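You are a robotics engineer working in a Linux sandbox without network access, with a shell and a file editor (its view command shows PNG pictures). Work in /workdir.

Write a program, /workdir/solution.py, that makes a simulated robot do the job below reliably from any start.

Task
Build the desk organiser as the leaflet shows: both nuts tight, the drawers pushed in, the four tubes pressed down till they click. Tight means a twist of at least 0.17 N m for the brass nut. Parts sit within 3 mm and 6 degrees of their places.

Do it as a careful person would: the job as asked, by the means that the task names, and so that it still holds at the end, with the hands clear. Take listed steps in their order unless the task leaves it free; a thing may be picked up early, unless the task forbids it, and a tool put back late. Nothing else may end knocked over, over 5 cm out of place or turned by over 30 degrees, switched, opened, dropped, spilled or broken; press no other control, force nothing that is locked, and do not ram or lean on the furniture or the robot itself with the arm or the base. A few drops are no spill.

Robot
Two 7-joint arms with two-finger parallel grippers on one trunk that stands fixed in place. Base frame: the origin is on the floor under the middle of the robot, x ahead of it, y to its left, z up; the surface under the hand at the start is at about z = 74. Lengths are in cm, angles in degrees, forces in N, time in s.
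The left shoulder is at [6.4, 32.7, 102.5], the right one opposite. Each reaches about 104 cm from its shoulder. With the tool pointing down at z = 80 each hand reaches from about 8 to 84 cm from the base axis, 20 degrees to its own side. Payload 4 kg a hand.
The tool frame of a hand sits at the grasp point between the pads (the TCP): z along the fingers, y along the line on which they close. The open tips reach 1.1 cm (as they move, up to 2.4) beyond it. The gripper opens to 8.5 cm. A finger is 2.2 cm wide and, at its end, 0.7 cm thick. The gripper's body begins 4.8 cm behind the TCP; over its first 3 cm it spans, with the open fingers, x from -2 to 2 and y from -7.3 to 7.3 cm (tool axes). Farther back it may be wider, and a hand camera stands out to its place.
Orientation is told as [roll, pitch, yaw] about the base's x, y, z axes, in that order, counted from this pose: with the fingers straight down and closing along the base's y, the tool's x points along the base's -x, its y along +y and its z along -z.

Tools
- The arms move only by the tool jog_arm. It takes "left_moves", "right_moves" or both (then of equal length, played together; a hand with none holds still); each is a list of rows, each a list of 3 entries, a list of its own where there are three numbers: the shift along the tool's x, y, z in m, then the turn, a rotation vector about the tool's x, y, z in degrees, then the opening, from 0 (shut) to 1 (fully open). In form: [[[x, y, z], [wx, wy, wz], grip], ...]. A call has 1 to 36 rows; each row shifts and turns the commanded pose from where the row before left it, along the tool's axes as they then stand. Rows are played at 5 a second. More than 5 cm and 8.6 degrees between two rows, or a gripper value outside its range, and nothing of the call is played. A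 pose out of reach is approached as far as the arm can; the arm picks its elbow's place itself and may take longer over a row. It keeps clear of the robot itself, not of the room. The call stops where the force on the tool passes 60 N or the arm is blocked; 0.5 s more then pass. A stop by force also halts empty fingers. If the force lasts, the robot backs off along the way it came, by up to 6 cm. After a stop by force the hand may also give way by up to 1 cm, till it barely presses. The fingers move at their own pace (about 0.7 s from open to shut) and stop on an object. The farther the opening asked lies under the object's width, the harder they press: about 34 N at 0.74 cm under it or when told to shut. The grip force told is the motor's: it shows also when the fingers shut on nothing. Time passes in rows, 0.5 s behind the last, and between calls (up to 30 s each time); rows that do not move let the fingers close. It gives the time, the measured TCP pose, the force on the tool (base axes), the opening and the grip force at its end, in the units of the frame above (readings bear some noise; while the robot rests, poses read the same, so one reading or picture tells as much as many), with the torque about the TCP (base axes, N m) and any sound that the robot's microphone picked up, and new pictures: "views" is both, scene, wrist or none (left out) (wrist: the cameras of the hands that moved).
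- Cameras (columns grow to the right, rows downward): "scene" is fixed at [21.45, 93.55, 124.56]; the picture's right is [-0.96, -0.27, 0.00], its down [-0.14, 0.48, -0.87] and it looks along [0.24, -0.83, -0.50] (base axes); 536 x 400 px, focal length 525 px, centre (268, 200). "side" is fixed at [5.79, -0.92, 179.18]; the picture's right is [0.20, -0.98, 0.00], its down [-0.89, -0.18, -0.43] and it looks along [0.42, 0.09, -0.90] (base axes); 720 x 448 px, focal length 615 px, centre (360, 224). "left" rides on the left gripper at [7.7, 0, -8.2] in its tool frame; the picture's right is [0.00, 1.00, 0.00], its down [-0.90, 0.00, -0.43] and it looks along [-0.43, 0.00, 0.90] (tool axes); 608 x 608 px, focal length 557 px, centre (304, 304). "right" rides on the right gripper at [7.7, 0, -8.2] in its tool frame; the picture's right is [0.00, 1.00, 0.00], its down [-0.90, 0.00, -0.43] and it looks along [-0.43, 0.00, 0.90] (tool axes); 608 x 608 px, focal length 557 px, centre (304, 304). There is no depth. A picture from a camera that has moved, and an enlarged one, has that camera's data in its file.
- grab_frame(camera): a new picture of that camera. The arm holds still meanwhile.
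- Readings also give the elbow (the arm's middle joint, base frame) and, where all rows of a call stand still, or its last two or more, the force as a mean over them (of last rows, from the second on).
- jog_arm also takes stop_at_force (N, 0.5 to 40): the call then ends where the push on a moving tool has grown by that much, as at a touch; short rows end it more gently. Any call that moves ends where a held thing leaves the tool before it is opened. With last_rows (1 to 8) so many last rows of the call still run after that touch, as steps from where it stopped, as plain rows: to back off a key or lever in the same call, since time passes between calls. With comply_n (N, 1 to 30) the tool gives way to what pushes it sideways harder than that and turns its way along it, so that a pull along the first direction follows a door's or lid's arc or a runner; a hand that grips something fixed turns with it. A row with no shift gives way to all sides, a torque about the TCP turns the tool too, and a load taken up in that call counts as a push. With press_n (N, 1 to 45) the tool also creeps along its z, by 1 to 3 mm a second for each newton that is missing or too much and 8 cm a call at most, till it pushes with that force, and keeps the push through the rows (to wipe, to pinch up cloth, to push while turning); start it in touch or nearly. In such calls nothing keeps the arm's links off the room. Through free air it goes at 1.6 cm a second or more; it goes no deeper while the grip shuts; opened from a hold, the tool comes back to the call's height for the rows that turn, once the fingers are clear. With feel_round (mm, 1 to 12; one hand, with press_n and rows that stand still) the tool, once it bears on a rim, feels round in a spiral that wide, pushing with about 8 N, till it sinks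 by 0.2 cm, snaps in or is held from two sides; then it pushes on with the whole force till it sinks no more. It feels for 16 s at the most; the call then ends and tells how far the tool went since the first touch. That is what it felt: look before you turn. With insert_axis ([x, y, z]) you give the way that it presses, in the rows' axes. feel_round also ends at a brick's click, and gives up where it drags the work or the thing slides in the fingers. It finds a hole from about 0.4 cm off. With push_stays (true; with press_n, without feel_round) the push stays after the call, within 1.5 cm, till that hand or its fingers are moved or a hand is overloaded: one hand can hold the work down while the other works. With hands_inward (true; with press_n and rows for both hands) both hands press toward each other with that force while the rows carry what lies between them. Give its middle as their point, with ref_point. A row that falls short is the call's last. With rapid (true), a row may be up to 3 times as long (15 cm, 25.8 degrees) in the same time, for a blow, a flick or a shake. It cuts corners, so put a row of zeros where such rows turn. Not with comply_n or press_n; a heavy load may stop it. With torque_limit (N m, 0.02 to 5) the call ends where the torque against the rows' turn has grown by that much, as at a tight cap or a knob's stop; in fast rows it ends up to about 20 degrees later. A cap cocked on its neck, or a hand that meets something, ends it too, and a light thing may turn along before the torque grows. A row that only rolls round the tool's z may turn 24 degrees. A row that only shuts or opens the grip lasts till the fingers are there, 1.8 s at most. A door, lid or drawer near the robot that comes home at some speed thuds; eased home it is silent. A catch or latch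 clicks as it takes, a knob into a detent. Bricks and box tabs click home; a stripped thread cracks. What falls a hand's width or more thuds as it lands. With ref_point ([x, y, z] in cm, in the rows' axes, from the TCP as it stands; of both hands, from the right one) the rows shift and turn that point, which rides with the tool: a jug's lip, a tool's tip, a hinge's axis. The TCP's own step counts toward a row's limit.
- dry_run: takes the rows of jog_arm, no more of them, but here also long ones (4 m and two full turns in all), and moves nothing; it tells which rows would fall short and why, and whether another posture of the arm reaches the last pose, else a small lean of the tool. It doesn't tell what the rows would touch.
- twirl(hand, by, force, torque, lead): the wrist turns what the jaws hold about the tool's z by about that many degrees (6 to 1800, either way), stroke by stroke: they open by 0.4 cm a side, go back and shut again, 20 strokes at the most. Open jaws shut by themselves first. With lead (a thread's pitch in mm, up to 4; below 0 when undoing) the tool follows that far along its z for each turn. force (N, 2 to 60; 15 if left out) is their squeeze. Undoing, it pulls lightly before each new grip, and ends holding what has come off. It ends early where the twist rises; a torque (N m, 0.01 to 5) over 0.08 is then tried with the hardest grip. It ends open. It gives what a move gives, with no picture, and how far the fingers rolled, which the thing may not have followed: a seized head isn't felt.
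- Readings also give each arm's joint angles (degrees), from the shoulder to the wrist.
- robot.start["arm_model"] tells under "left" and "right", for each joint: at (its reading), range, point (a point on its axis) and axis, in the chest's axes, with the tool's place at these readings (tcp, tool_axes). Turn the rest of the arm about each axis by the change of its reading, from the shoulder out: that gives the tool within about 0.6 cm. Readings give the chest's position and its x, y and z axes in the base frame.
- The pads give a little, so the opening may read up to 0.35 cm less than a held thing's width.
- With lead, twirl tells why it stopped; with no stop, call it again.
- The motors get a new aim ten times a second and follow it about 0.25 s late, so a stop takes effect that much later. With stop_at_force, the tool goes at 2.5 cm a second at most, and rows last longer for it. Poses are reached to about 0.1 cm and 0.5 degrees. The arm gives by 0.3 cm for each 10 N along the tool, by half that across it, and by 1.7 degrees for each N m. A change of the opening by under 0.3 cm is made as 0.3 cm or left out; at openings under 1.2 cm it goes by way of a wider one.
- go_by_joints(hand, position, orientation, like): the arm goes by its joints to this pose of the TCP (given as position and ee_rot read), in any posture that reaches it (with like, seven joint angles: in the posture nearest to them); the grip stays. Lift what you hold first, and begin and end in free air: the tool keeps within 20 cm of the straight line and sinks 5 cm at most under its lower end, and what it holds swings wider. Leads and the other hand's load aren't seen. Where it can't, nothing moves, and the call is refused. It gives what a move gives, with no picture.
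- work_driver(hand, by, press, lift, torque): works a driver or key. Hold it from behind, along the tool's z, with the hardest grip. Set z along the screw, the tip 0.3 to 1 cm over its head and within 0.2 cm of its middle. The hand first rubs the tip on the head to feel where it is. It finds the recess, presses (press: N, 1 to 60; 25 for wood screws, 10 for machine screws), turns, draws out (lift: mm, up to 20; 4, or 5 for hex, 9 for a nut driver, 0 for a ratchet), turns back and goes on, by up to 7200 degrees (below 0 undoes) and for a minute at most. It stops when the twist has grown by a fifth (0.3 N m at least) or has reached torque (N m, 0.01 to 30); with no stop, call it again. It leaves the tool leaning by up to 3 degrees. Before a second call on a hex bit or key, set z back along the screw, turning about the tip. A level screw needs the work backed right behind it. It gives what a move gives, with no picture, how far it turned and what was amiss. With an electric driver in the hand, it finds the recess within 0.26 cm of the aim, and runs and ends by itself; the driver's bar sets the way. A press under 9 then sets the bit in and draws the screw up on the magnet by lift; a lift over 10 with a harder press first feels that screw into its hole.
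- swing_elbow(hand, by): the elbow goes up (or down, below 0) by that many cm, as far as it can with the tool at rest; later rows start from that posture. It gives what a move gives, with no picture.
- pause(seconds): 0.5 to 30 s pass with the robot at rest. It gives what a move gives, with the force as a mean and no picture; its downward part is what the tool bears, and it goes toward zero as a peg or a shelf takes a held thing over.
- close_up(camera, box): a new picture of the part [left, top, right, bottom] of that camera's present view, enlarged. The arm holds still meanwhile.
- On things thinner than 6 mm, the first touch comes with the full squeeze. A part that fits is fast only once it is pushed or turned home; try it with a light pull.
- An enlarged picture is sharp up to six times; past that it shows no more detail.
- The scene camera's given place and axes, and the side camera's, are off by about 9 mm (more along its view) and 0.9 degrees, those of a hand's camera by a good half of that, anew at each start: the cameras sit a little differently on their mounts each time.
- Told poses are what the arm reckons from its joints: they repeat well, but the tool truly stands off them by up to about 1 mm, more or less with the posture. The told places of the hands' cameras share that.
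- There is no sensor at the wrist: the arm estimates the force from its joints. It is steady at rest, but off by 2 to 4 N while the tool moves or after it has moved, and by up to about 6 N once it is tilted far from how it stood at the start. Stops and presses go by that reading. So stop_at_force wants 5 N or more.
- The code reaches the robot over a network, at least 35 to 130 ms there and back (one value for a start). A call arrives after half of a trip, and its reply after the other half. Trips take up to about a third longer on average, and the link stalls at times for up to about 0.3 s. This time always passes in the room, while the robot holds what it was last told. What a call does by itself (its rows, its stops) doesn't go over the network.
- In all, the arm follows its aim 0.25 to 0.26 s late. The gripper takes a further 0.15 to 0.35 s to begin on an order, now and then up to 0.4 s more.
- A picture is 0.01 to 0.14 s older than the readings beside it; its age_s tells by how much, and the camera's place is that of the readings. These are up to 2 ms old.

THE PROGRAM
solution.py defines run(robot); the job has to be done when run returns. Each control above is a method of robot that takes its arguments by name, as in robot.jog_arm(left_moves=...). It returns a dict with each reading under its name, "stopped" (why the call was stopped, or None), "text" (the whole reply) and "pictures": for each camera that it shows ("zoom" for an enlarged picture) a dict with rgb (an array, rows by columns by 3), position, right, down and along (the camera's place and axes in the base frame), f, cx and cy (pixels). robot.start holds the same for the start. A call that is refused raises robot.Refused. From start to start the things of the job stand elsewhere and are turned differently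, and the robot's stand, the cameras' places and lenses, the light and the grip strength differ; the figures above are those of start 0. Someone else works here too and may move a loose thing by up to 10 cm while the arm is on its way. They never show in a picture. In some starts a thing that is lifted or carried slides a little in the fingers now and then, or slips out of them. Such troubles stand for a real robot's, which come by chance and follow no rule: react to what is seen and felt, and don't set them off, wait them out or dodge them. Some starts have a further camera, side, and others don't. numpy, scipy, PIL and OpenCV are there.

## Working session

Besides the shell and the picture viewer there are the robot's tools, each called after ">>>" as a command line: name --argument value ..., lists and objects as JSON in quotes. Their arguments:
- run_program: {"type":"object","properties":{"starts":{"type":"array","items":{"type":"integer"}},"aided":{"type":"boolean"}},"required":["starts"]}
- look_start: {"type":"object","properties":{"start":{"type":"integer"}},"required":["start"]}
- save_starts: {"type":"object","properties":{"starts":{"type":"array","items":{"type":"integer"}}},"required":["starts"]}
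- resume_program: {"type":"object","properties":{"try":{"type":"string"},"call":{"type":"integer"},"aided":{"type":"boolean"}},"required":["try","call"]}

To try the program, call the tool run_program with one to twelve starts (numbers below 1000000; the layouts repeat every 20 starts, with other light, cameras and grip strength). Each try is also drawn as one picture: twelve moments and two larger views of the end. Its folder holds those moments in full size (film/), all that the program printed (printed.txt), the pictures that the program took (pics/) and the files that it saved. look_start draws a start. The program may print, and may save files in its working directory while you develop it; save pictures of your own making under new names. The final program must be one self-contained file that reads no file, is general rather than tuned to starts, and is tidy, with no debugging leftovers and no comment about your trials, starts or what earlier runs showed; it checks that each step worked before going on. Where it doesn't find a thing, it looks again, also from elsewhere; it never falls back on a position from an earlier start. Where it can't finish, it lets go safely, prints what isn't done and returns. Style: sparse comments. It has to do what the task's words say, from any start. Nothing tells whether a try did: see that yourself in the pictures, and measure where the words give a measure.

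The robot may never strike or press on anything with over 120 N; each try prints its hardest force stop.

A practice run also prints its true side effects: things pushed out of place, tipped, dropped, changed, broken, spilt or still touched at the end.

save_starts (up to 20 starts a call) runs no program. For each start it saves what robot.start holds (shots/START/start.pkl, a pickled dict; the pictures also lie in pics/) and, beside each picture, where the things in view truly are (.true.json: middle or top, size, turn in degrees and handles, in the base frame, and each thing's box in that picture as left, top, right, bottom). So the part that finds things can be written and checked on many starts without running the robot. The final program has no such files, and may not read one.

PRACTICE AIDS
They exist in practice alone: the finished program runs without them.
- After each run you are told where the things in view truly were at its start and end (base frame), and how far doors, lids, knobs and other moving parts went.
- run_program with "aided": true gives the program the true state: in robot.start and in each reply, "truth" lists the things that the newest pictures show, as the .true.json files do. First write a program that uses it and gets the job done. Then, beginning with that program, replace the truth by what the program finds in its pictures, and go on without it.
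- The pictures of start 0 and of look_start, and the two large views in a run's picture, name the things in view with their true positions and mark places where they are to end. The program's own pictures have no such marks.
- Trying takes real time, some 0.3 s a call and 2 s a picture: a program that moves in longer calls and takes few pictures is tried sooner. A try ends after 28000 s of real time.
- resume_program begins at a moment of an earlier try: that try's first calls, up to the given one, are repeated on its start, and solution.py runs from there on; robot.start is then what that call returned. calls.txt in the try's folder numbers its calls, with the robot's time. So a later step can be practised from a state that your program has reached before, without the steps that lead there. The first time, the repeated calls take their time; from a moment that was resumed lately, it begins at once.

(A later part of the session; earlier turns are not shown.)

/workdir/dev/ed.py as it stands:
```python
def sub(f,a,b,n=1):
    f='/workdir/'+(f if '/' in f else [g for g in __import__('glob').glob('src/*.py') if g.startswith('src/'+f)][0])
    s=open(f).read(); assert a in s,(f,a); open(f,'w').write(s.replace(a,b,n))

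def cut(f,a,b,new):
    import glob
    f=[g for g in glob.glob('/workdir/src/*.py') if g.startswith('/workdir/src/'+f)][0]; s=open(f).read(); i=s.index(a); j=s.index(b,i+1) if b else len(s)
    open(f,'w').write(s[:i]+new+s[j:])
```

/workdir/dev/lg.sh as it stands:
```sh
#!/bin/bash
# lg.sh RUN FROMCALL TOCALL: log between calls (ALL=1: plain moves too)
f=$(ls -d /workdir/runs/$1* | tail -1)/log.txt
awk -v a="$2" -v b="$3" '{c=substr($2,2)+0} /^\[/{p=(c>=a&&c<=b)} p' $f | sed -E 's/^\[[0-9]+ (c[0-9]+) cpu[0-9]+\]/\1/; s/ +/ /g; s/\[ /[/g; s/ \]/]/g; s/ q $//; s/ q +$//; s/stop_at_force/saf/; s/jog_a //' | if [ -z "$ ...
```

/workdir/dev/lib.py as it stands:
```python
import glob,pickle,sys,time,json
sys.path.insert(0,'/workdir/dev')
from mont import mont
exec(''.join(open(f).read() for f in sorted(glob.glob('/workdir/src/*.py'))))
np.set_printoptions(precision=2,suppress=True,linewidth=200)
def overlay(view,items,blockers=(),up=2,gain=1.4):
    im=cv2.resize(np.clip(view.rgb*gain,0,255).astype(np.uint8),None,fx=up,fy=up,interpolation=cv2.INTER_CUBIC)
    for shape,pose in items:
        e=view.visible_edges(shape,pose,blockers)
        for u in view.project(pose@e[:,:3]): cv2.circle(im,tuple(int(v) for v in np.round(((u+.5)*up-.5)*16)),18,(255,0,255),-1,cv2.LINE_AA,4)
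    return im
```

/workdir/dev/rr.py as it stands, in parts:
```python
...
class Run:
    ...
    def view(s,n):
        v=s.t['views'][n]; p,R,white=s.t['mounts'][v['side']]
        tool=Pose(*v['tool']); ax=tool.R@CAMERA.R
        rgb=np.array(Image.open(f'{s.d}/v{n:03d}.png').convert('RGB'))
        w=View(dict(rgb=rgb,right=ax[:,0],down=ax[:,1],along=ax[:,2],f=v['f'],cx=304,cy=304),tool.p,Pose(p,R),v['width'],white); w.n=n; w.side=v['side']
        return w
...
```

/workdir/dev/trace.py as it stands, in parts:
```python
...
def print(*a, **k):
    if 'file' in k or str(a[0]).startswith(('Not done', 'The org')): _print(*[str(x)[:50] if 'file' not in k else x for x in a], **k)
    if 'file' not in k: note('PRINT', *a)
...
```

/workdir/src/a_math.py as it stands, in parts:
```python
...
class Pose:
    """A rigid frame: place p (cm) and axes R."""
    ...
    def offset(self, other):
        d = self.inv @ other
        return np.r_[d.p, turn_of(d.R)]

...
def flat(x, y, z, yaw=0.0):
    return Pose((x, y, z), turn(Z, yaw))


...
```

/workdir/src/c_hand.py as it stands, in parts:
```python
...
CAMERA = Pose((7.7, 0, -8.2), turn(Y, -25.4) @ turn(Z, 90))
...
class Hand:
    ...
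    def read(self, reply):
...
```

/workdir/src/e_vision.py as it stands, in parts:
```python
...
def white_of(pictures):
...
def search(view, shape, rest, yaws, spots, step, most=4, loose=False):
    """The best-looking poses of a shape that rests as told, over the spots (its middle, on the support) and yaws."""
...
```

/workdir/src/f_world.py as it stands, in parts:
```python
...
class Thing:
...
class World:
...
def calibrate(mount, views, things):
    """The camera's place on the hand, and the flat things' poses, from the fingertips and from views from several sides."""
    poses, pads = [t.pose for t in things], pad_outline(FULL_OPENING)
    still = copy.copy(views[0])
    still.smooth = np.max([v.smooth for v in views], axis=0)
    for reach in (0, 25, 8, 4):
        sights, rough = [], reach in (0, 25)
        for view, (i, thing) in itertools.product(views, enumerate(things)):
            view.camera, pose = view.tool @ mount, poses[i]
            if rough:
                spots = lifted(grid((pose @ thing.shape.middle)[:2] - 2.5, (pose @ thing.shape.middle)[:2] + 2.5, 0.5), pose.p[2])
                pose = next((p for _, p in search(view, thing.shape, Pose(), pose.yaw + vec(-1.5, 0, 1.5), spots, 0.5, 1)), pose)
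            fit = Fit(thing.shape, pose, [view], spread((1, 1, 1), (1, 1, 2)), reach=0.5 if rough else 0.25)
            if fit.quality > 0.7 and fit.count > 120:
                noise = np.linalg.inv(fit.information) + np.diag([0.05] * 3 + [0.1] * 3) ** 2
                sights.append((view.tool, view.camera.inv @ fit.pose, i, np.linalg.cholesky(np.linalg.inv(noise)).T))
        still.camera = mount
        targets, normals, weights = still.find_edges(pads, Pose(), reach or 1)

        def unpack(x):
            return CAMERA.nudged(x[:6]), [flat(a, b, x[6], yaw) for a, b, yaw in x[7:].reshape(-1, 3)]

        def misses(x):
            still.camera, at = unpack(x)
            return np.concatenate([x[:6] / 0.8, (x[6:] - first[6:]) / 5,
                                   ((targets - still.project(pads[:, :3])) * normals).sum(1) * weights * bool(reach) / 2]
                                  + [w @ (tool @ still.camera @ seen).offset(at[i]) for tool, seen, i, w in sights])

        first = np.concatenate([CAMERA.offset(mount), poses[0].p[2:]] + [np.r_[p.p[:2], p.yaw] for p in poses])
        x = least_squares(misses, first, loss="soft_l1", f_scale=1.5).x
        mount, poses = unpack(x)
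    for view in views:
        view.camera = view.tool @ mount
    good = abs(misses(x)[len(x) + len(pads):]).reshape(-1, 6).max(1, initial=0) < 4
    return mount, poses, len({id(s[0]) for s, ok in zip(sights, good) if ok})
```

```bash
cd /workdir && cat > tmp/e1.py <<'E'
exec(open('dev/ed.py').read())
sub('f','''    still = copy.copy(views[0])
    still.smooth = np.max([v.smooth for v in views], axis=0)
    for reach in (0, 25, 8, 4):
        sights, rough = [], reach in (0, 25)
''','''    still, brightest = copy.copy(views[0]), np.max([v.smooth for v in views], axis=0)
    for reach in (0, 0, 30, 5, 3):
        sights, rough = [], not reach
''')
sub('f','spots, 0.5, 1)), pose)','spots, 0.5, 1, True)), pose)')
sub('f','''        still.camera = mount
''','''        # The wide search must not see the edges within the dark fingers.
        still.camera, still.smooth = mount, np.maximum(brightest, np.float32(0.55 * still.white + 12) * (reach > 9))
''')
sub('f','[x[:6] / 0.8,','[x[:6] / np.repeat((0.9, 0.5), 3),')
sub('f','''    good = abs(misses(x)[len(x) + len(pads):]).reshape(-1, 6).max(1, initial=0) < 4
''','''    fingers, others = np.split(abs(misses(x)[len(x):]), [len(pads)])
    good = (others.reshape(-1, 6).max(1) < 3) & (((fingers < 0.7) & (weights > 0.3)).mean() > 0.75)
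''')
E
python tmp/e1.py; cat > tmp/t.py <<'E'
exec(open('dev/rr.py').read())
import re
for d in sorted(glob.glob('runs/01[5-7]*')):
  R=Run(d); log=open(d+'/log.txt').read().split('\n')
  for i,l in enumerate(log):
    if ' CAL ' in l:
      ns=[int(re.search(r'look (\d+)',k)[1]) for k in log[:i] if ' look ' in k][-4:]
      f=R.t['fits']; vs=[R.view(n) for n in ns]
      for v in vs: v.white=white_of([v.rgb])
      things=[Thing(x['kind'],flat(*x['pose'][0][:2],74,Pose(*x['pose']).yaw)) for x in (f[1],f[0])]
      m,poses,ok=calibrate(CAMERA,vs,things)
      print(d[-3:],vs[0].side[0],ok,CAMERA.offset(m),poses[1].p,round(poses[1].yaw,2))
E
python tmp/t.py | paste - - | tr -s ' '
```

```text
101 l 4 [ 0.34 -0.03 -0.74 -0.29 -0.26 -0.04] [45.01 1.01 74. ] 0.04	101 r 4 [-0.2 0.05 -0.11 -0.02 0.16 -0.01] [44.98 1.06 73.99] 0.11
102 l 4 [ 0.03 -0.08 0.5 -0.48 -0.15 -0.53] [50.01 1.05 73.97] 0.01	102 r 4 [ 0.01 0.47 0.81 -0.09 -0.54 0.27] [49.95 1.03 74.03] 0.08
103 l 4 [ 0.11 0.26 0.33 -0.03 0.14 0.05] [44.9 1.09 74. ] -0.17	103 r 4 [-0.28 0.1 1.55 -0. 0.04 0.12] [45. 1.1 74.01] -0.01
104 l 4 [ 0.24 -0.65 0.34 0.23 -0.32 -0.15] [40. 11.03 74. ] 0.03	104 r 4 [-0.51 -0.4 -0.78 0.06 -0.02 0.46] [39.95 11. 73.97] 0.06
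106 l 4 [ 0.3 0.24 0.36 -0.25 -0.21 0. ] [34.9 -7.45 73.96] -0.03	106 r 4 [ 0.86 0.06 -0.3 -0.27 -0.15 -0.15] [34.98 -7.43 73.96] 0.09
117 l 4 [ 0.07 0.19 0.79 -0.54 -0.51 -0.42] [35. -4. 74.01] -0.02	117 r 4 [ 0.08 -0.28 -0.85 -0.18 0.22 0.44] [34.92 -4.04 73.95] -0.01
123 l 4 [ 0.13 -0.11 0.32 -0.29 -0.05 -0.25] [44.95 1. 73.99] -0.06	123 r 4 [ 0.22 -0.1 -0.56 0.22 0.07 -0.16] [45.03 1.02 74.03] 0.11
124 l 4 [ 0.55 0.37 -0.53 0.2 -0.23 0.42] [40.04 11.01 74. ] 0.03	124 r 4 [-0.2 0. -0.35 0.64 0.16 0.09] [40.02 11.01 74.05] -0.05
105 l 4 [ 0.09 0.34 -0.06 -0.33 0.31 -0.02] [49.33 0.94 73.98] -5.11	105 r 4 [-0.28 0.12 0.46 0.25 -0.29 0.25] [49.39 0.97 74.06] -5.07
107 l 4 [-0.32 0.29 -0.51 -0.1 0.35 -0.38] [45.89 -2.63 74.03] -2.73	107 r 4 [ 0.5 -0.07 -0.72 0.03 -0.01 -0.03] [45.79 -2.65 73.98] -2.69
126 l 4 [-0.1 0.35 -0.5 -0.25 -0.14 -0.22] [34.91 -7.43 73.97] -0.04	126 r 4 [ 0.41 0.22 -0.8 0.53 0.14 -0.03] [34.89 -7.42 74. ] -0.04
137 l 4 [ 0.26 -0.23 1.18 0.15 0.15 -0.07] [35.01 -3.99 74.01] -0.02	137 r 4 [-0.2 0.08 -0.45 0.47 -0.58 0.07] [35.06 -4.04 74.02] -0.03
141 l 4 [-0.22 -0.29 0.25 0.1 0.07 -0.12] [45. 0.93 74.02] -0.04	141 r 4 [ 0.31 -0.02 0.64 -0.36 0.13 0.46] [45.16 0.96 73.99] -0.16
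142 l 4 [ 0.36 0.09 -0.6 0.31 0.17 0.62] [50.03 1. 74. ] 0.09	142 r 4 [ 0.4 0.24 -0.5 -0.33 0.28 -0.6 ] [49.97 0.99 73.99] 0.04
```

```bash
cd /workdir && f(){ ALL=1 W=165 dev/lg.sh $1 $2 $3 | grep -vE " look |dry" | sed -E 's/ q \[[^]]*\]//; s/ w [0-9.]+ [0-9.]+//'; }; f 017_start126 124 136; echo; f 017_start142 129 140; echo; f 017_start105 105 117
```

```text
c124 r 2 [34.93 -7.42 84.3] [-0.1 0. 0.] F [0.5 1.5 -0.8]
c125 FIT 36 refit deck [25, 26] [34.92 -7.44 74.01] y-0.0 t0.0 q0.94 s0.94 c0.98 n1006 d[0. -0.01 0.01 0.03 -0.02 0.]
c126 r 1 [34.88 -7.44 83.86] [-0.2 0. 0.] F [1.5 0.1 -0.9]
c127 ! r 6 {'saf': 8} [34.93 -7.42 81.34] [-0.1 0. 0.] F [0.8 3.6 -0.1]
c128 r 1 [34.91 -7.42 81.33] [0.1 -0.5 0.] F [0.7 1.8 1.2]
c129 r 3 [34.92 -7.44 82.86] [0.1 -0.6 0.] F [2.5 2. -4.5]
c129 PLACE right tool [52.27 -8.53 86.77] yaw -7 tilt 0 pt [0. 0. 5.6] w 0.6 cost 0.00
c131 r 10 [56.17 -9.06 92.94] [0.1 -0.5 -7.] F [0.4 0.8 -1.1] 
c132 FIT 37 held deck [27] [56.16 -9.04 85.63] y-7.1 t0.1 q0.97 s0.98 c0.95 n340 d[-0.02 0. 0.01 -0.02 0.16 -0.07]
c132 in tool [0.01 0.01 1.71] [0.04 0.62 -0.] [0.98, 0.99, 0.99, 0.47, 0.57]
c132 FIT 38 base organiser [27] [52.27 -8.49 74.03] y-6.9 t0.0 q0.93 s0.94 c0.96 n349 d[-0. 0.05 0.05 0.05 -0.02 0.13]
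c132 goal [52.26 -8.5 86.84]
c133 r 3 [52.22 -8.51 89.89] [0.3 -0.8 -7.] F [-1. 1.4 -3.6]
c134 r 3 [52.25 -8.52 89.04] [0.1 -0.3 -7.1] F [0. 0.1 -2.9]
c135 r 3 [52.24 -8.43 89.04] [-0.1 -0.8 -6.5] F [1.1 0. -1.7]
c136 r 3 [52.35 -8.52 89.05] [-0.1 -0.8 -7.3] F [0.3 1.9 -4.7]

c129 ! l 6 {'saf': 8} [49.51 1.03 81.28] [-0.1 -15. 0.1] F [2. -1.5 -1.1]
c130 l 1 [49.52 1.04 81.26] [-0.1 -15. 0.1] F [1.6 -1.5 -0.4]
c131 l 3 [49.52 1.02 82.85] [-0.1 -15. 0.2] F [1. -1.2 -2.3]
c131 PLACE left tool [66.04 1.02 86.72] yaw 0 tilt 15 pt [0. 0. 5.6] w 0.6 cost 0.27
c133 l 10 [69.88 1.16 92.88] [-0.1 -15. 0.1] F [0.3 -2.4 -3.3] 
c134 FIT 39 held deck [28] [70.39 1.16 85.64] y0.2 t0.1 q0.98 s0.99 c0.97 n355 d[-0.01 0.01 0.01 0.05 0.01 0.11]
c134 in tool [-0.07 0.01 1.72] [-0.03 -0. 0.03] [0.99, 0.99, 0.99, 0.99, 0.46]
c134 FIT 40 base organiser [28] [66.54 0.99 74.03] y0.4 t0.0 q0.87 s0.90 c0.98 n125 d[0.06 -0.02 0.04 0.01 0. 0.23]
c134 goal [66.03 0.99 86.78]
c135 l 3 [66.04 0.87 89.86] [-0.3 -15. 0.6] F [0.4 -1.4 -0.4]
c136 l 3 [66.02 1.1 88.82] [0.1 -15. 0.2] F [-1.2 -2.7 -2.7]
c137 l 3 [66.05 0.92 89.] [0.2 -14.9 0.3] F [0.3 -2.1 -3.3]
c138 l 3 [66.07 1.05 88.93] [-0.3 -15. 0.6] F [0.8 -3.5 -2.8]
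c139 ! l 13 {'saf': 14} [66.07 1.02 87.49] [-0.5 -15. 0.6] F [-1.6 -0.8 -0.5] ['stopped in row 13 (left hand): FORCE']
c140 ! l 7 {'saf': 17} [66.05 1.17 87.21] [-1.1 -15.5 0.8] F [-5.9 3.8 10.6]

c105 l 1 [66.03 37.29 79.26] [0. -15.1 -2.5] F [-0.8 -2.9 -1.3]
c106 l 3 [66.03 37.3 80.78] [0. -15.1 -2.5] F [-0.4 -2.8 -1.6]
c106 PLACE left tool [64.95 10.77 79.21] yaw 2 tilt 15 pt [0. 0. 2.4] w 0.6 cost 0.50
c108 l 13 [64.9 8.77 82.43] [-0.1 -15.5 1.5] F [-0.3 -2.2 -1.3] 
c109 FIT 31 held wall [23] [65.45 8.79 78.49] y1.4 t0.5 q0.88 s0.91 c0.95 n161 d[0.03 0.01 0. 0.13 -0.12 -0.03]
c109 in tool [-0.1 0. 1.62] [-0.03 0.04 0.08] [0.91, 0.91, 0.88, 0.68, 0.8]
c109 FIT 32 base organiser [23] [65.65 0.77 73.98] y1.6 t0.0 q0.88 s0.89 c0.95 n180 d[0.02 -0.02 0. -0. 0.03 0.1]
c109 goal [64.85 10.75 79.22]
c110 l 2 [64.9 10.79 81.17] [-0.3 -15. 2.1] F [-0.6 -1.3 -0.6]
c111 l 3 [64.83 10.74 80.42] [0.4 -15.1 1.5] F [-0.2 -1.8 -1.2]
c112 l 3 [64.8 10.78 80.43] [-0.3 -15. 1.8] F [0.6 -1. -1.8]
c113 l 3 [64.92 10.76 80.48] [-0.4 -15.1 1.7] F [0.4 -2.5 -1.]
c114 ! l 8 {'saf': 14} [64.91 10.73 79.92] [-0.3 -15. 1.7] F [0.1 -1.9 -0.9]
c115 ! l 7 {'saf': 17} [64.89 10.75 79.88] [-0.3 -15. 1.7] F [0. -1.6 -0.8]
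c116 ! l 8 {'press_n': 14, 'feel_round': 3, 'insert_axis': [0.2588190451025208, 0.005057552690283634, 0.9659125856168377]} [65.29 11.43 79.24] [-0.3 -15.3 0.5] F [-2
c117 l 1 [65.27 11.42 79.24] [-0.3 -15.3 0.5] F [-0.6 -3.3 -1.3]
```

```bash
cd /workdir && wc -l src/*.py && cat src/a_math.py src/c_hand.py
```

```text
   138 src/a_math.py
    83 src/b_arm.py
   191 src/c_hand.py
   244 src/d_parts.py
   328 src/e_vision.py
   224 src/f_world.py
   162 src/g_grasps.py
   177 src/h_eyes.py
   170 src/i_handling.py
   388 src/j_builder.py
  2105 total
"""Builds the desk organiser from its leaflet with two arms and their hand cameras."""
import contextlib
import copy
import functools
import itertools
import re

import cv2
import numpy as np
from scipy.optimize import least_squares
from scipy.spatial.transform import Rotation

X, Y, Z = np.eye(3)
DOWN = np.diag([-1.0, 1.0, -1.0])


class Trouble(Exception):
    """A step did not work."""


class Dropped(Trouble):
    """A part has left the fingers."""


class Blocked(Trouble):
    """No hand gets at a part."""


class Lost(Trouble):
    """The organiser has moved."""


def vec(*values):
    return np.array(values, float)


def norm(v):
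    return float(np.linalg.norm(v))


def unit(v):
    return v / (np.linalg.norm(v, axis=-1, keepdims=True) + 1e-12)


def turn(axis, degrees=1.0):
    return cv2.Rodrigues(np.radians(degrees) * np.asarray(axis, float))[0]


def turn_of(R):
    return Rotation.from_matrix(R).as_rotvec(degrees=True)


def wrap(degrees, period=360.0):
    return (degrees + period / 2) % period - period / 2


def heading(v):
    return float(np.degrees(np.arctan2(v[1], v[0])))


def angle(a, b):
    return float(np.degrees(np.arccos(np.clip(unit(a) @ unit(b), -1, 1))))


def aligning(a, b):
    """The least turn that takes direction a to direction b."""
    return turn(unit(np.cross(a, b)), angle(a, b))


class Pose:
    """A rigid frame: place p (cm) and axes R."""

    def __init__(self, p=(0, 0, 0), R=None):
        self.p = np.array(p, float)
        self.R = np.eye(3) if R is None else np.array(R, float)

    def __matmul__(self, other):
        if isinstance(other, Pose):
            return Pose(self.R @ other.p + self.p, self.R @ other.R)
        return np.asarray(other, float) @ self.R.T + self.p

    @property
    def inv(self):
        return Pose(-self.R.T @ self.p, self.R.T)

    @property
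    def yaw(self):
        return heading(self.R[:, 0])

    @property
    def tilt(self):
        return angle(self.R[:, 2], Z)

    def shifted(self, by):
        return Pose(self.p + by, self.R)

    def up(self, by):
        return self.shifted(by * Z)

    def at_height(self, z):
        return self.up(z - self.p[2])

    def along(self, by):
        return self.shifted(by * self.R[:, 2])

    def nudged(self, d):
        """Shifted (cm) and turned (degrees) along its own axes."""
        return self @ Pose(d[:3], turn(d[3:]))

    def offset(self, other):
        d = self.inv @ other
        return np.r_[d.p, turn_of(d.R)]

    def gap(self, other):
        d = self.offset(other)
        return norm(d[:3]), norm(d[3:])


def flat(x, y, z, yaw=0.0):
    return Pose((x, y, z), turn(Z, yaw))


def tool_pose(p, yaw=0.0, pitch=0.0):
    return Pose(p, turn(Z, yaw) @ turn(Y, pitch) @ DOWN)


def between(a, b, laps=0, step=4.5, degrees=8.0):
    """Even steps from a to b; laps adds whole turns about the vertical."""
    quat = Rotation.from_matrix(b.R @ a.R.T).as_quat()
    spin = wrap(2 * np.degrees(np.arctan2(quat[2], quat[3]))) + 360 * laps
    lean = turn_of(turn(Z, -spin) @ b.R @ a.R.T)
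    n = int(np.ceil(max(norm(b.p - a.p) / step, np.hypot(spin, norm(lean)) / degrees, 1e-6)))
    return [Pose(a.p + t * (b.p - a.p), turn(Z, t * spin) @ turn(lean, t) @ a.R)
            for t in np.arange(1, n + 1) / n]


def through(poses, **limits):
    return [p for a, b in zip(poses, poses[1:]) for p in between(a, b, **limits)]


FULL_OPENING = 8.5
CAMERA = Pose((7.7, 0, -8.2), turn(Y, -25.4) @ turn(Z, 90))


def view_pose(target, distance, yaw=0.0, pitch=0.0):
    """The tool pose from which the hand's camera looks at the target."""
    R = tool_pose((0, 0, 0), yaw, pitch).R
    return Pose(target - R @ (distance * CAMERA.R[:, 2] + CAMERA.p), R)


class Hand:
    """One arm with its gripper and camera; keeps the commanded pose, since the rows are steps from it."""

    def __init__(self, robot, side):
        self.robot, self.side = robot, side
        self.sign = 1 if side == "left" else -1
        start = robot.start
        self.arm = Arm(start["arm_model"][side], Pose(start["chest position"], np.array(start["chest axes"]).T))
        self.load, self.held, self.grasp = None, None, None
        self.mount, self.white, self.clicks = CAMERA, None, 0
        self.read(start)
        self.aim, self.opening = self.pose, self.width

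    def read(self, reply):
        def get(key):
            return np.array(reply[f"{self.side}_{key}"], float)

        self.clicks += bool(re.search("heard:.*(snap|click)", reply.get("text", "")))
        self.pose = Pose(get("position"), Rotation.from_euler("xyz", get("ee_rot"), degrees=True).as_matrix() @ DOWN)
        self.q, self.force = get("joint angles"), get("force")
        self.width, self.finger_force = float(get("width")), float(get("finger_force"))
        if self.load and self.width < min(self.grasp.width, 2.0) / 2:
            self.aim = self.pose
            raise Dropped(f"the {self.load.kind} slipped out of the fingers")
        return reply

    def look(self):
        picture = self.robot.grab_frame(camera=self.side)["pictures"][self.side]
        return View(picture, self.pose.p, self.mount, self.width, self.white)

    def call(self, control, **arguments):
        """A control that moves the hand by itself."""
        reply = self.read(getattr(self.robot, control)(hand=self.side, **arguments))
        self.aim = self.pose
        return reply

    def rows(self, poses):
        grip = float(np.clip(self.opening / FULL_OPENING, 0, 1))
        steps = [a.offset(b) for a, b in zip([self.aim] + poses, poses)]
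        return [[(d[:3] / 100).tolist(), d[3:].tolist(), grip] for d in steps]

    def play(self, poses, **options):
        """Plays the poses as rows; tells whether they ran without a stop."""
        for i in range(0, len(poses), 36):
            part = poses[i:i + 36]
            reply = self.read(self.robot.jog_arm(**{self.side + "_moves": self.rows(part)}, **options))
            if reply["stopped"] or "press_n" in options or (i + 36 < len(poses) and self.pose.gap(part[-1])[0] > 2.0):
                self.aim = self.pose
                return False
            self.aim = part[-1]
        return True

    def travel(self, poses):
        """Plays poses through free air and makes sure of the last."""
        for _ in range(2):
            ran = self.play(poses)
            shift, twist = self.pose.gap(poses[-1])
            if shift > 0.18 or twist > 0.8:
                self.aim = self.pose
            if not ran or (shift < 0.35 and twist < 1.5):
                break
            poses = between(self.aim, poses[-1], step=2) + poses[-1:]
        if not ran or shift > 1.0 or twist > 3.0:
            raise Trouble(f"the {self.side} hand was stopped on its way")

    def move(self, *goals, step=3.0):
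        self.travel(through([self.aim, *goals], step=step))

    def touch(self, goal, force, step=0.2):
        """Moves toward the goal till it meets that force, and lets up where it has not got there."""
        if self.play(between(self.aim, goal, step=step), stop_at_force=force) and norm(self.pose.p - goal.p) > 0.4:
            self.play(between(goal, Pose(self.pose.p, goal.R)))

    def feel_in(self, force, radius):
        """Feels round on a rim for the way down."""
        self.play([self.aim] * 8, press_n=force, feel_round=radius, insert_axis=(-self.aim.R[2]).tolist())

    def settle(self, goal, shift=0.06, twist=0.3):
        """In free air: corrects what is left between the measured pose and the goal."""
        for _ in range(3):
            d = self.pose.gap(goal)
            if d[0] < shift and d[1] < twist:
                break
            self.aim = self.pose
            self.play(between(self.aim, goal.up(0.4).nudged([0, 0, 0, 0, 0, 1.2])) + [goal, goal])
        d = self.pose.gap(goal)
        self.aim = goal if d[0] < 0.2 and d[1] < 0.7 else self.pose

    def set_opening(self, opening):
        if abs(opening - self.opening) > 0.05:
            self.opening = opening
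            self.play([self.aim])

    def strain(self, tool):
        """How awkward a tool pose is for this arm; infinite where it is out of reach."""
        stretch, tilt = norm(self.arm.stretch(tool)), angle(tool.R[:, 2], -Z)
        if not 27 < stretch < 72.6 or tilt > 63:
            return np.inf
        return ((tilt / 30) ** 2 + 0.45 * (1 + tool.R[0, 0]) + (max(stretch - 67, 0) / 4) ** 2
                + (max(36 - stretch, 0) / 6) ** 2 + 0.01 * max(-self.sign * tool.p[1], 0))

    def within_reach(self, tool, pivot):
        """The pose, leaned about the pivot till the arm reaches it."""
        for _ in range(12):
            stretch = self.arm.stretch(tool)
            if norm(stretch) < 69:
                break
            R = turn(unit(np.cross(stretch, Z)), 4)
            tool = Pose(pivot + R @ (tool.p - pivot), R @ tool.R)
        return tool

    def reaches(self, poses):
        few = poses[::-1][::len(poses) // 34 + 1][::-1]
        try:
            return "fall short" not in self.robot.dry_run(**{self.side + "_moves": self.rows(few)})["text"]
        except self.robot.Refused:
            return True

    @staticmethod
    def routes(start, goal, safe):
        lift, over = (p.at_height(max(p.p[2], safe)) for p in (start, goal))
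        for laps in (0, 1, -1):
            across = between(lift, over, laps)
            if laps == 0 or len(across) <= 42:
                yield between(start, lift) + across + between(over, goal, step=2.5)

    def station(self, R):
        """A pose in free air on the arm's own side."""
        return Pose(vec(40, 26 * self.sign, 108) + 12 * R[:, 2] * (1, 1, 0), R)

    def postures_for(self, goal, then, safe):
        """Postures at the station from which the goal and the poses after it can be reached, best first."""
        station = self.station(goal.R)
        path = through([station, goal.at_height(max(goal.p[2], safe)), goal, *then], step=7, degrees=12)
        outward = self.sign * unit(np.cross(Z, self.arm.stretch(station)))
        scored = []
        for q in self.arm.postures(station):
            swing = outward @ (self.arm.forward(q)[1][3] - self.arm.shoulder)
            room = min(self.arm.follow(q, path)[1], self.arm.margin(q)) if swing > -5 else -1
            if room >= 0:
                scored.append((min(room, 30) - 0.4 * abs(swing - 12) - 0.02 * abs(q - self.q).max(), room, q))
        return [s[1:] for s in sorted(scored, key=lambda s: -s[0])]

    def can_go(self, goal, then, safe):
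        later = through([goal, *then], step=7, degrees=12)
        return (any(self.arm.follow(self.q, route + later)[1] >= 0 for route in self.routes(self.aim, goal, safe))
                or bool(self.postures_for(goal, then, safe)))

    def go(self, goal, then=(), safe=100.0):
        """Travels to the goal over the work, in a posture that also reaches the poses after it."""
        later = through([goal, *then], step=7, degrees=12)

        def direct(need):
            for route in self.routes(self.aim, goal, safe):
                if self.arm.follow(self.q, route + later)[1] >= need and self.reaches(route + later):
                    return route

        route, postures = direct(0 if self.load else 5), None
        for need in (5, 0):
            if not route and not need:
                route = direct(0)
            if not route and postures is None:
                postures = self.postures_for(goal, then, safe)
            for q in [q for room, q in postures if (room >= 5) == bool(need)][:3] if not route else ():
                if not route and self.change_posture(self.station(goal.R), q):
                    route = direct(0)
        if not route:
            raise Trouble(f"the {self.side} hand does not reach {np.round(goal.p)}")
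        self.travel(route + [goal])

    def change_posture(self, goal, q):
        lift = self.aim.at_height(max(self.aim.p[2], 100.0))
        self.move(lift, self.station(lift.R))
        rpy = Rotation.from_matrix(goal.R @ DOWN).as_euler("xyz", degrees=True)
        try:
            self.call("go_by_joints", position=goal.p.tolist(), orientation=rpy.tolist(), like=q.tolist())
        except self.robot.Refused:
            return False
        return self.pose.gap(goal)[0] < 2
```

```bash
cd /workdir && cat src/j_builder.py
```

```text
PITCH, NUT_GAP, FREE_TURN, SNUG, TIGHT = 0.08, 0.45, 1770, 0.06, 0.25
DRAWER_OUT = 4.6


class Job:
    def __init__(self, name, kind, x, y, z):
        self.name, self.kind, self.seat = name, kind, flat(x, y, z)
        self.thing, self.turned = None, 0.0
        self.done = self.doubtful = self.checked = self.clicked = False
        # Where the hand lets go of the part.
        self.first = self.seat.shifted({"drawer": -DRAWER_OUT * X, "nut": 0.35 * Z}.get(kind, 0))


def leaflet_steps():
    return [[Job(f"{side} wall", "wall", 0, y, FLOOR_TOP) for side, y in (("right", -10), ("middle", 0), ("left", 10))],
            [Job("deck", "deck", 0, 0, FLOOR_TOP + WALL_HEIGHT)],
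            [Job(f"{side} nut", "nut", *rod, DECK_TOP) for side, rod in zip(("left", "right"), RODS)],
            [Job(f"{side} drawer", "drawer", -0.5, y, FLOOR_TOP) for side, y in (("left", 5), ("right", -5))],
            [Job(f"{colour} tube", colour, *hole, DECK_TOP) for colour, hole in TUBE_HOLES.items()],
            [Job(f"{side} cheek", "cheek", 0, y, DECK_TOP) for side, y in (("inner", -2.8), ("outer", -5.6))]
            + [Job("divider", "divider", 0, -8.2, DECK_TOP)],
            [Job("reel", "reel", 0, -4.2, DECK_TOP + 3.1)]]


def rolls(tool):
    return [tool @ Pose(R=turn(Z, a)) for a in (85, 0, -85, 0)]


class Builder(Handler):
    def __init__(self, robot):
        super().__init__(robot)
        self.steps = leaflet_steps()
        self.jobs = sum(self.steps, [])

    def build(self):
        self.persist("survey", self.survey)
        self.assemble()

    def assemble(self):
        for _ in range(3):
            for step in self.steps:
                # A part that cannot be got at waits till the others of its step are out of the way.
                for job in step * 3:
                    if not job.done:
                        with contextlib.suppress(Blocked):
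                            self.install(job)
                if not all(job.done for job in step):
                    raise Trouble("a part cannot be got at")
            self.persist("last look", self.review)
            if all(job.done for job in self.jobs):
                break

    def install(self, job):
        def step():
            try:
                if not job.thing:
                    self.build_in(*self.fetch(job), job)
                if not job.checked:
                    self.check(job, self.look_at(self.looker(job.thing.middle), job.thing.middle, 28, 0, -5))
                self.finish(job)
                job.done = True
            finally:
                job.doubtful = True

        self.persist(job.name, step)

    def persist(self, name, step):
        trouble = None
        for _ in range(7):
            try:
                if trouble:
                    self.recover(trouble)
                return step()
            except (Trouble, self.robot.Refused) as error:
                print(f"{name}: {error}")
                if isinstance(error, Blocked):
                    raise
                trouble = error
        raise Trouble(f"{name}: given up")

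    def leave(self):
        """Sets down what is still held and takes the hands clear."""
        def clear():
            for hand in self.hands:
                if hand.load:
                    self.put_away(hand)
            for hand in self.hands:
                self.park(hand)

        self.persist("clearing the hands", clear)

    def recover(self, trouble):
        """Backs the hands off and brings the world up to date."""
        lost = []
        for hand in self.hands:
            try:
                hand.call("pause", seconds=0.5)
            except Dropped:
                lost.append((hand.load.kind, hand.pose.p))
                hand.load = None
        for hand in sorted(self.hands, key=lambda h: bool(h.load)):
            if hand.aim.p[2] < 97:
                hand.move(hand.aim.up(3) if hand.load else hand.aim.along(-HOVER))
        if isinstance(trouble, Lost):
            self.find_base()
        for kind, spot in lost:
            self.seek(kind, spot)

    def goal(self, job):
        return self.floor.pose @ (job.first if job.kind == "drawer" else job.seat)

    def path_of(self, job, place):
        """The poses that the tool passes while it builds the part in."""
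        if job.kind == "drawer":
            start = place.tool.shifted(-6 * place.pose.R[:, 0])
            return [start.up(3), start, place.tool, place.hover]
        return [place.tool.up(HOVER), place.tool, *(rolls(place.tool) if job.kind == "nut" else ()), place.hover]

    def fetch(self, job):
        """Gets a part for the job into a hand, in a grasp that it can be built in with."""
        for hand in self.hands:
            if hand.load:
                for place in self.planner.stances(job.kind, [self.goal(job)], hand, hand.grasp, []):
                    return hand, place
                self.put_away(hand)
        for _ in range(4):
            loose = [t for t in self.world.all(job.kind) if not t.seat] or [self.seek(job.kind)]
            options = []
            for thing in sorted(loose, key=lambda t: norm(t.middle - self.floor.pose.p) + t.pose.tilt):
                if thing.pose.tilt > 10:
                    self.world.things.remove(thing)
                    thing = self.seek(job.kind, thing.middle)
                options.append((thing, self.planner.picks(thing)))
                for pick, later, meeting, place in self.ways(job, *options[-1]):
                    self.pick(thing, pick, later)
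                    if meeting:
                        self.pass_on(*meeting)
                    return place.hand, place
            if not any(self.relay(t, picks, lambda then: any(self.ways(job, t, then))) for t, picks in options):
                break
        raise Blocked(f"no way to hold the {job.name} was found")

    def ways(self, job, thing, picks):
        """Plans that take the thing to the job's place, in one hand or passed on to the other."""
        goals = [self.goal(job)]
        for pick, place in self.planner.direct(thing, picks, goals)[:8]:
            later = [pick.tool, pick.tool.up(HOVER), *self.path_of(job, place)]
            if pick.hand.can_go(pick.hover, later, 92):
                yield pick, later, None, place
        spot = vec(np.clip(self.spare[0], 40, 50), np.clip(self.spare[1], -6, 6), self.world.table + 17)
        for pick in sorted(picks, key=lambda s: s.cost)[:6] if job.kind not in ("nut", "reel", "drawer", "deck") else ():
            for give, take in itertools.islice(self.planner.meetings(job.kind, pick, spot), 8):
                for place in self.planner.stances(job.kind, goals, take.hand, take.grasp, [thing], 2):
                    first, second = [pick.tool, pick.tool.up(HOVER), give.tool, give.hover], [take.tool, *self.path_of(job, place)]
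                    if pick.hand.can_go(pick.hover, first, 92) and take.hand.can_go(take.hover, second, 92):
                        yield pick, first, (give, take, second), place

    def aim(self, hand, job, view, doubt=0.0):
        """Finds the organiser and the held part in a picture; gives the tool's pose with the part at its place."""
        job.doubtful |= self.feel_hold(hand, view, doubt)
        self.fix_base(view)
        return self.tool_for(job, hand, hand.pose @ hand.held)

    def tool_for(self, job, hand, near):
        return min((self.goal(job) @ k for k in likenesses(job.kind)), key=lambda p: p.gap(near)[1]) @ hand.held.inv

    def build_in(self, hand, place, job):
        if job.kind == "drawer":
            return self.slide_in(hand, place, job)
        entry = {"deck": 1.8, "nut": 0.9, "reel": 1.7}.get(job.kind, 0.8)
        force, rest = {"nut": (6, 0.68), "reel": (6, 0.25)}.get(job.kind, (14, 0.25))
        # From here the part does not hide the places that it goes into.
        over = {"deck": vec(4, 0, 6), "wall": vec(0, -2 if job.seat.p[1] > 5 else 2, 3.2)}.get(job.kind, (entry + 2) * Z)
        self.go(hand, self.tool_for(job, hand, place.pose).shifted(self.floor.pose.R @ over), self.path_of(job, place)[1:])
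        goal = self.aim(hand, job, hand.look())
        hand.move(goal.up(over[2]), goal.up(entry + 1.2))
        if job.doubtful and job.kind != "nut":
            self.look_at_hold(hand, self.goal(job).p + 2 * Z)
            goal = self.tool_for(job, hand, hand.pose @ hand.held)
        hand.settle(goal.up(entry + 0.4))
        clicks = hand.clicks
        for push in (lambda: hand.touch(goal.up(-0.3), force), lambda: hand.touch(goal.up(-0.5), force + 3),
                     lambda: hand.feel_in(force, 3)):
            push()
            if hand.pose.p[2] - goal.p[2] < rest or hand.clicks > clicks:
                break
        else:
            raise Trouble(f"the {job.kind} does not go into its place")
        if job.kind in TUBE_LENGTHS:
            if hand.clicks == clicks:
                hand.touch(hand.aim.up(-1.5), 30, 0.15)
            job.clicked = hand.clicks > clicks
        self.enter(job, hand)
        if job.kind == "nut":
            self.twirl(hand, job, 360, SNUG)
        else:
            self.let_go(hand)
        self.check(job, hand.look())

    def enter(self, job, hand):
        """Counts the held part as built in."""
        job.thing, job.turned, job.checked = self.put_off(hand), 0.0, False
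        job.thing.seat = job.first
        self.move_base(self.floor.pose)

    def slide_in(self, hand, place, job):
        """Enters the drawer under the other hand's camera; the organiser is too light to stop a wrong push."""
        def out(by, rise=0.14):
            return goal.shifted(self.floor.pose.R @ vec(-by, 0, rise))

        goal = self.tool_for(job, hand, place.pose)
        self.go(hand, out(6.5, 5), self.path_of(job, place)[1:])
        watcher = self.watch(hand, self.goal(job) @ vec(-2, 0, 3), 45)
        goal = self.aim(hand, job, watcher.look(), 0.1)
        hand.move(out(6.5, 5), out(5.6, 0.6))
        for _ in range(2):
            goal = self.aim(hand, job, watcher.look(), 0.1)
            hand.settle(out(5.4))
        base = self.floor.pose
        try:
            for by in (3.4, 0):
                hand.touch(out(by), 8, 0.3)
                self.fix_base(watcher.look())
                if norm(hand.pose.p - out(by).p) > 0.5 or norm(self.floor.pose @ job.seat.p - base @ job.seat.p) > 0.3:
                    raise Trouble("the drawer does not go into its bay")
        except Trouble:
            hand.move(out(6.5))
            raise
        self.enter(job, hand)
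        self.let_go(hand)
        self.check(job, watcher.look())

    def measure(self, job, thing, view, slack=2.0):
        """The part's fit in the picture, and its pose counted from its place."""
        others = [(t.shape, t.pose, -0.025) for t in self.world.things if t.seat and t is not thing] + self.in_the_way()
        fit = self.world.fit(job.kind, thing.pose, [view], [t for t in self.world.things if t.seat] + [thing], others, slack=slack)
        off = min(((self.floor.pose @ job.seat).inv @ fit.pose @ k for k in likenesses(job.kind)), key=lambda p: Pose().gap(p)[1])
        return fit, off

    def check(self, job, view):
        """Looks whether the part that was let go sits at its place."""
        self.fix_base(view)
        fit, off = self.measure(job, job.thing, view)
        miss = norm(off.p + job.seat.p - job.first.p)
        job.checked = job.clicked or (fit.support > 0.55 and miss < {"nut": 0.45, "drawer": 0.5}.get(job.kind, 0.25) and off.tilt < 4)
        if not job.checked:
            job.thing.seat, job.thing.pose, job.thing = None, fit.pose, None
            raise Trouble(f"the {job.kind} does not sit at its place")

    def finish(self, job):
        if job.kind == "drawer":
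            self.push_home(job)
        elif job.kind in TUBE_LENGTHS and not job.clicked:
            self.press_down(job)
        elif job.kind == "nut":
            # A nut that bears on the deck alone levers its other end up, so both stop short of it at first.
            while job.turned < FREE_TURN:
                self.screw(job, min(720, FREE_TURN + 6 - job.turned), SNUG)
            other = next(j for j in self.jobs if j.kind == "nut" and j is not job)
            if other.thing:
                for nut, torque in ((job, SNUG), (other, TIGHT), (job, TIGHT), (other, TIGHT)):
                    if not any(self.screw(nut, 640, torque) for _ in range(4)):
                        raise Trouble(f"the {nut.name} does not get tight")

    def twirl(self, hand, job, by, torque):
        """Screws a nut on; tells whether the twist rose to the torque."""
        text = hand.call("twirl", by=by, force=20, torque=torque, lead=10 * PITCH)["text"]
        rolled = re.search(r"fingers rolled: (-?[\d.]+)", text)
        job.turned += float(rolled.group(1)) if rolled else by
        hand.opening = hand.width if hand.width > 3 else 0.0
        hand.set_opening(grasps("nut")[0].opening)
        hand.move(hand.aim.along(-3.5))
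        if "nothing" in text:
            raise Trouble("the fingers lost the nut")
        return "rose to the torque" in text

    def come_to(self, job, grasp, then):
        """Brings a hand over a part that is built in."""
        options = [s for hand in self.hands for s in self.planner.stances(job.kind, [job.thing.pose], hand, grasp, [job.thing], 5)]
        for stance in sorted(options, key=lambda s: s.cost + s.hand.aim.gap(s.tool)[0] / 30):
            later = [stance.tool, *then(stance.tool)]
            if stance.hand.can_go(stance.hover, later, 92):
                stance.hand.set_opening(grasp.opening)
                self.go(stance.hand, stance.tool.along(-3.5), later)
                return stance
        raise Trouble(f"no hand reaches the {job.name}")

    def press_down(self, job):
        """Presses on a tube's rim with the fingertips."""
        grasp = Grasp((0, 0, TUBE_LENGTHS[job.kind] + 0.5), Y, -Z, 0, 1.7, 0)
        stance = self.come_to(job, grasp, lambda tool: [tool.up(-2)])
        hand, clicks = stance.hand, stance.hand.clicks
        self.fix_base(hand.look())
        tool = Pose(job.thing.pose @ grasp.tool.p, stance.tool.R)
        hand.move(tool)
        hand.touch(tool.up(-2), 35, 0.15)
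        hand.move(tool.up(3))
        job.clicked = hand.clicks > clicks
        if not job.clicked:
            raise Trouble("no click was heard")

    def screw(self, job, by, torque):
        """Turns a nut that is on its rod."""
        grasp, nut = grasps("nut")[0], job.thing
        nut.seat = job.seat.up(max(NUT_GAP - PITCH * job.turned / 360, 0))
        self.move_base(self.floor.pose)
        stance = self.come_to(job, grasp, rolls)
        hand = stance.hand
        view = hand.look()
        self.fix_base(view)
        fit, off = self.measure(job, nut, view)
        if fit.support < 0.55 or norm(off.p[:2]) > 0.3:
            self.world.things.remove(nut)
            job.thing = None
            raise Trouble("the nut is not on its rod")
        if off.p[2] - (nut.seat.p - job.seat.p)[2] > 0.22:
            job.turned -= 360
        tool = Pose(nut.pose @ grasp.tool.p, stance.tool.R)
        hand.settle(tool.along(-1.6))
        hand.touch(tool, 8, 0.4)
        if hand.pose.gap(tool)[0] > 0.3:
            raise Trouble("the fingers met something on their way to the nut")
        return self.twirl(hand, job, by, torque) and off.p[2] < 0.35

    def push_home(self, job):
        """Pushes the drawer in by its knob with the fingertips."""
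        drawer = job.thing

        def pushing(out, pitch):
            R = tool_pose(KNOB, self.floor.pose.yaw, pitch).R
            return Pose(self.floor.pose @ job.seat @ (KNOB - vec(out, 0, 0.25)) - R @ vec(-1.1, 0, tip_reach(0)), R)

        def cost(option):
            hand, pitch = option
            room = self.world.room(gripper(0), pushing(0, pitch), [drawer])
            return hand.strain(pushing(0, pitch)) + hand.aim.gap(pushing(0, pitch))[0] / 15 + 10 * max(0.6 - room, 0)

        hand, pitch = min(itertools.product(self.hands, (-4, -15, -30)), key=cost)
        hand.set_opening(0)
        out = job.seat.p[0] - drawer.seat.p[0]
        self.go(hand, pushing(out + 1.5, pitch), [pushing(0, pitch)])
        for beyond in (0.15, 0.3):
            hand.touch(pushing(-beyond, pitch), 8, 0.25)
            hand.move(pushing(2, pitch), pushing(4, pitch).up(14))
            view = hand.look()
            drawer.seat = job.seat
            self.move_base(self.floor.pose)
            self.fix_base(view)
            fit, off = self.measure(job, drawer, view, 0.1)
            if fit.support > 0.55 and norm(off.p[1:]) < 0.3 and off.p[0] > -0.15:
                return
            hand.move(pushing(2, pitch))
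        raise Trouble("the drawer does not go in")

    def review(self):
        """Looks whether the parts that only rest in the organiser are still at their places."""
        middle = self.floor.pose @ vec(-2, -2, 6)
        hand, amiss = self.looker(middle), [job for job in self.jobs if job.kind in ("drawer", "cheek", "divider", "reel")]
        for yaw in (0, 25, -25):
            view = self.look_at(hand, middle, 35, yaw)
            self.fix_base(view)
            for job in list(amiss):
                fit, off = self.measure(job, job.thing, view, 0.3)
                if fit.count < 20 or (fit.support > 0.5 and norm(off.p) < 0.3):
                    amiss.remove(job)
            if not amiss:
                return
        for job in amiss:
            print(f"{job.name}: no longer at its place")
            job.done = False
            if job.kind == "drawer":
                job.thing.seat = job.first
            else:
                self.world.things.remove(job.thing)
                job.thing = None


def run(robot):
    builder = Builder(robot)
    for step in (builder.build, builder.leave):
        try:
            step()
        except Trouble as error:
            print(error)
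    left = [job.name for job in builder.jobs if not job.done]
    print("Not done: " + ", ".join(left) if left else "The organiser is built.")
```

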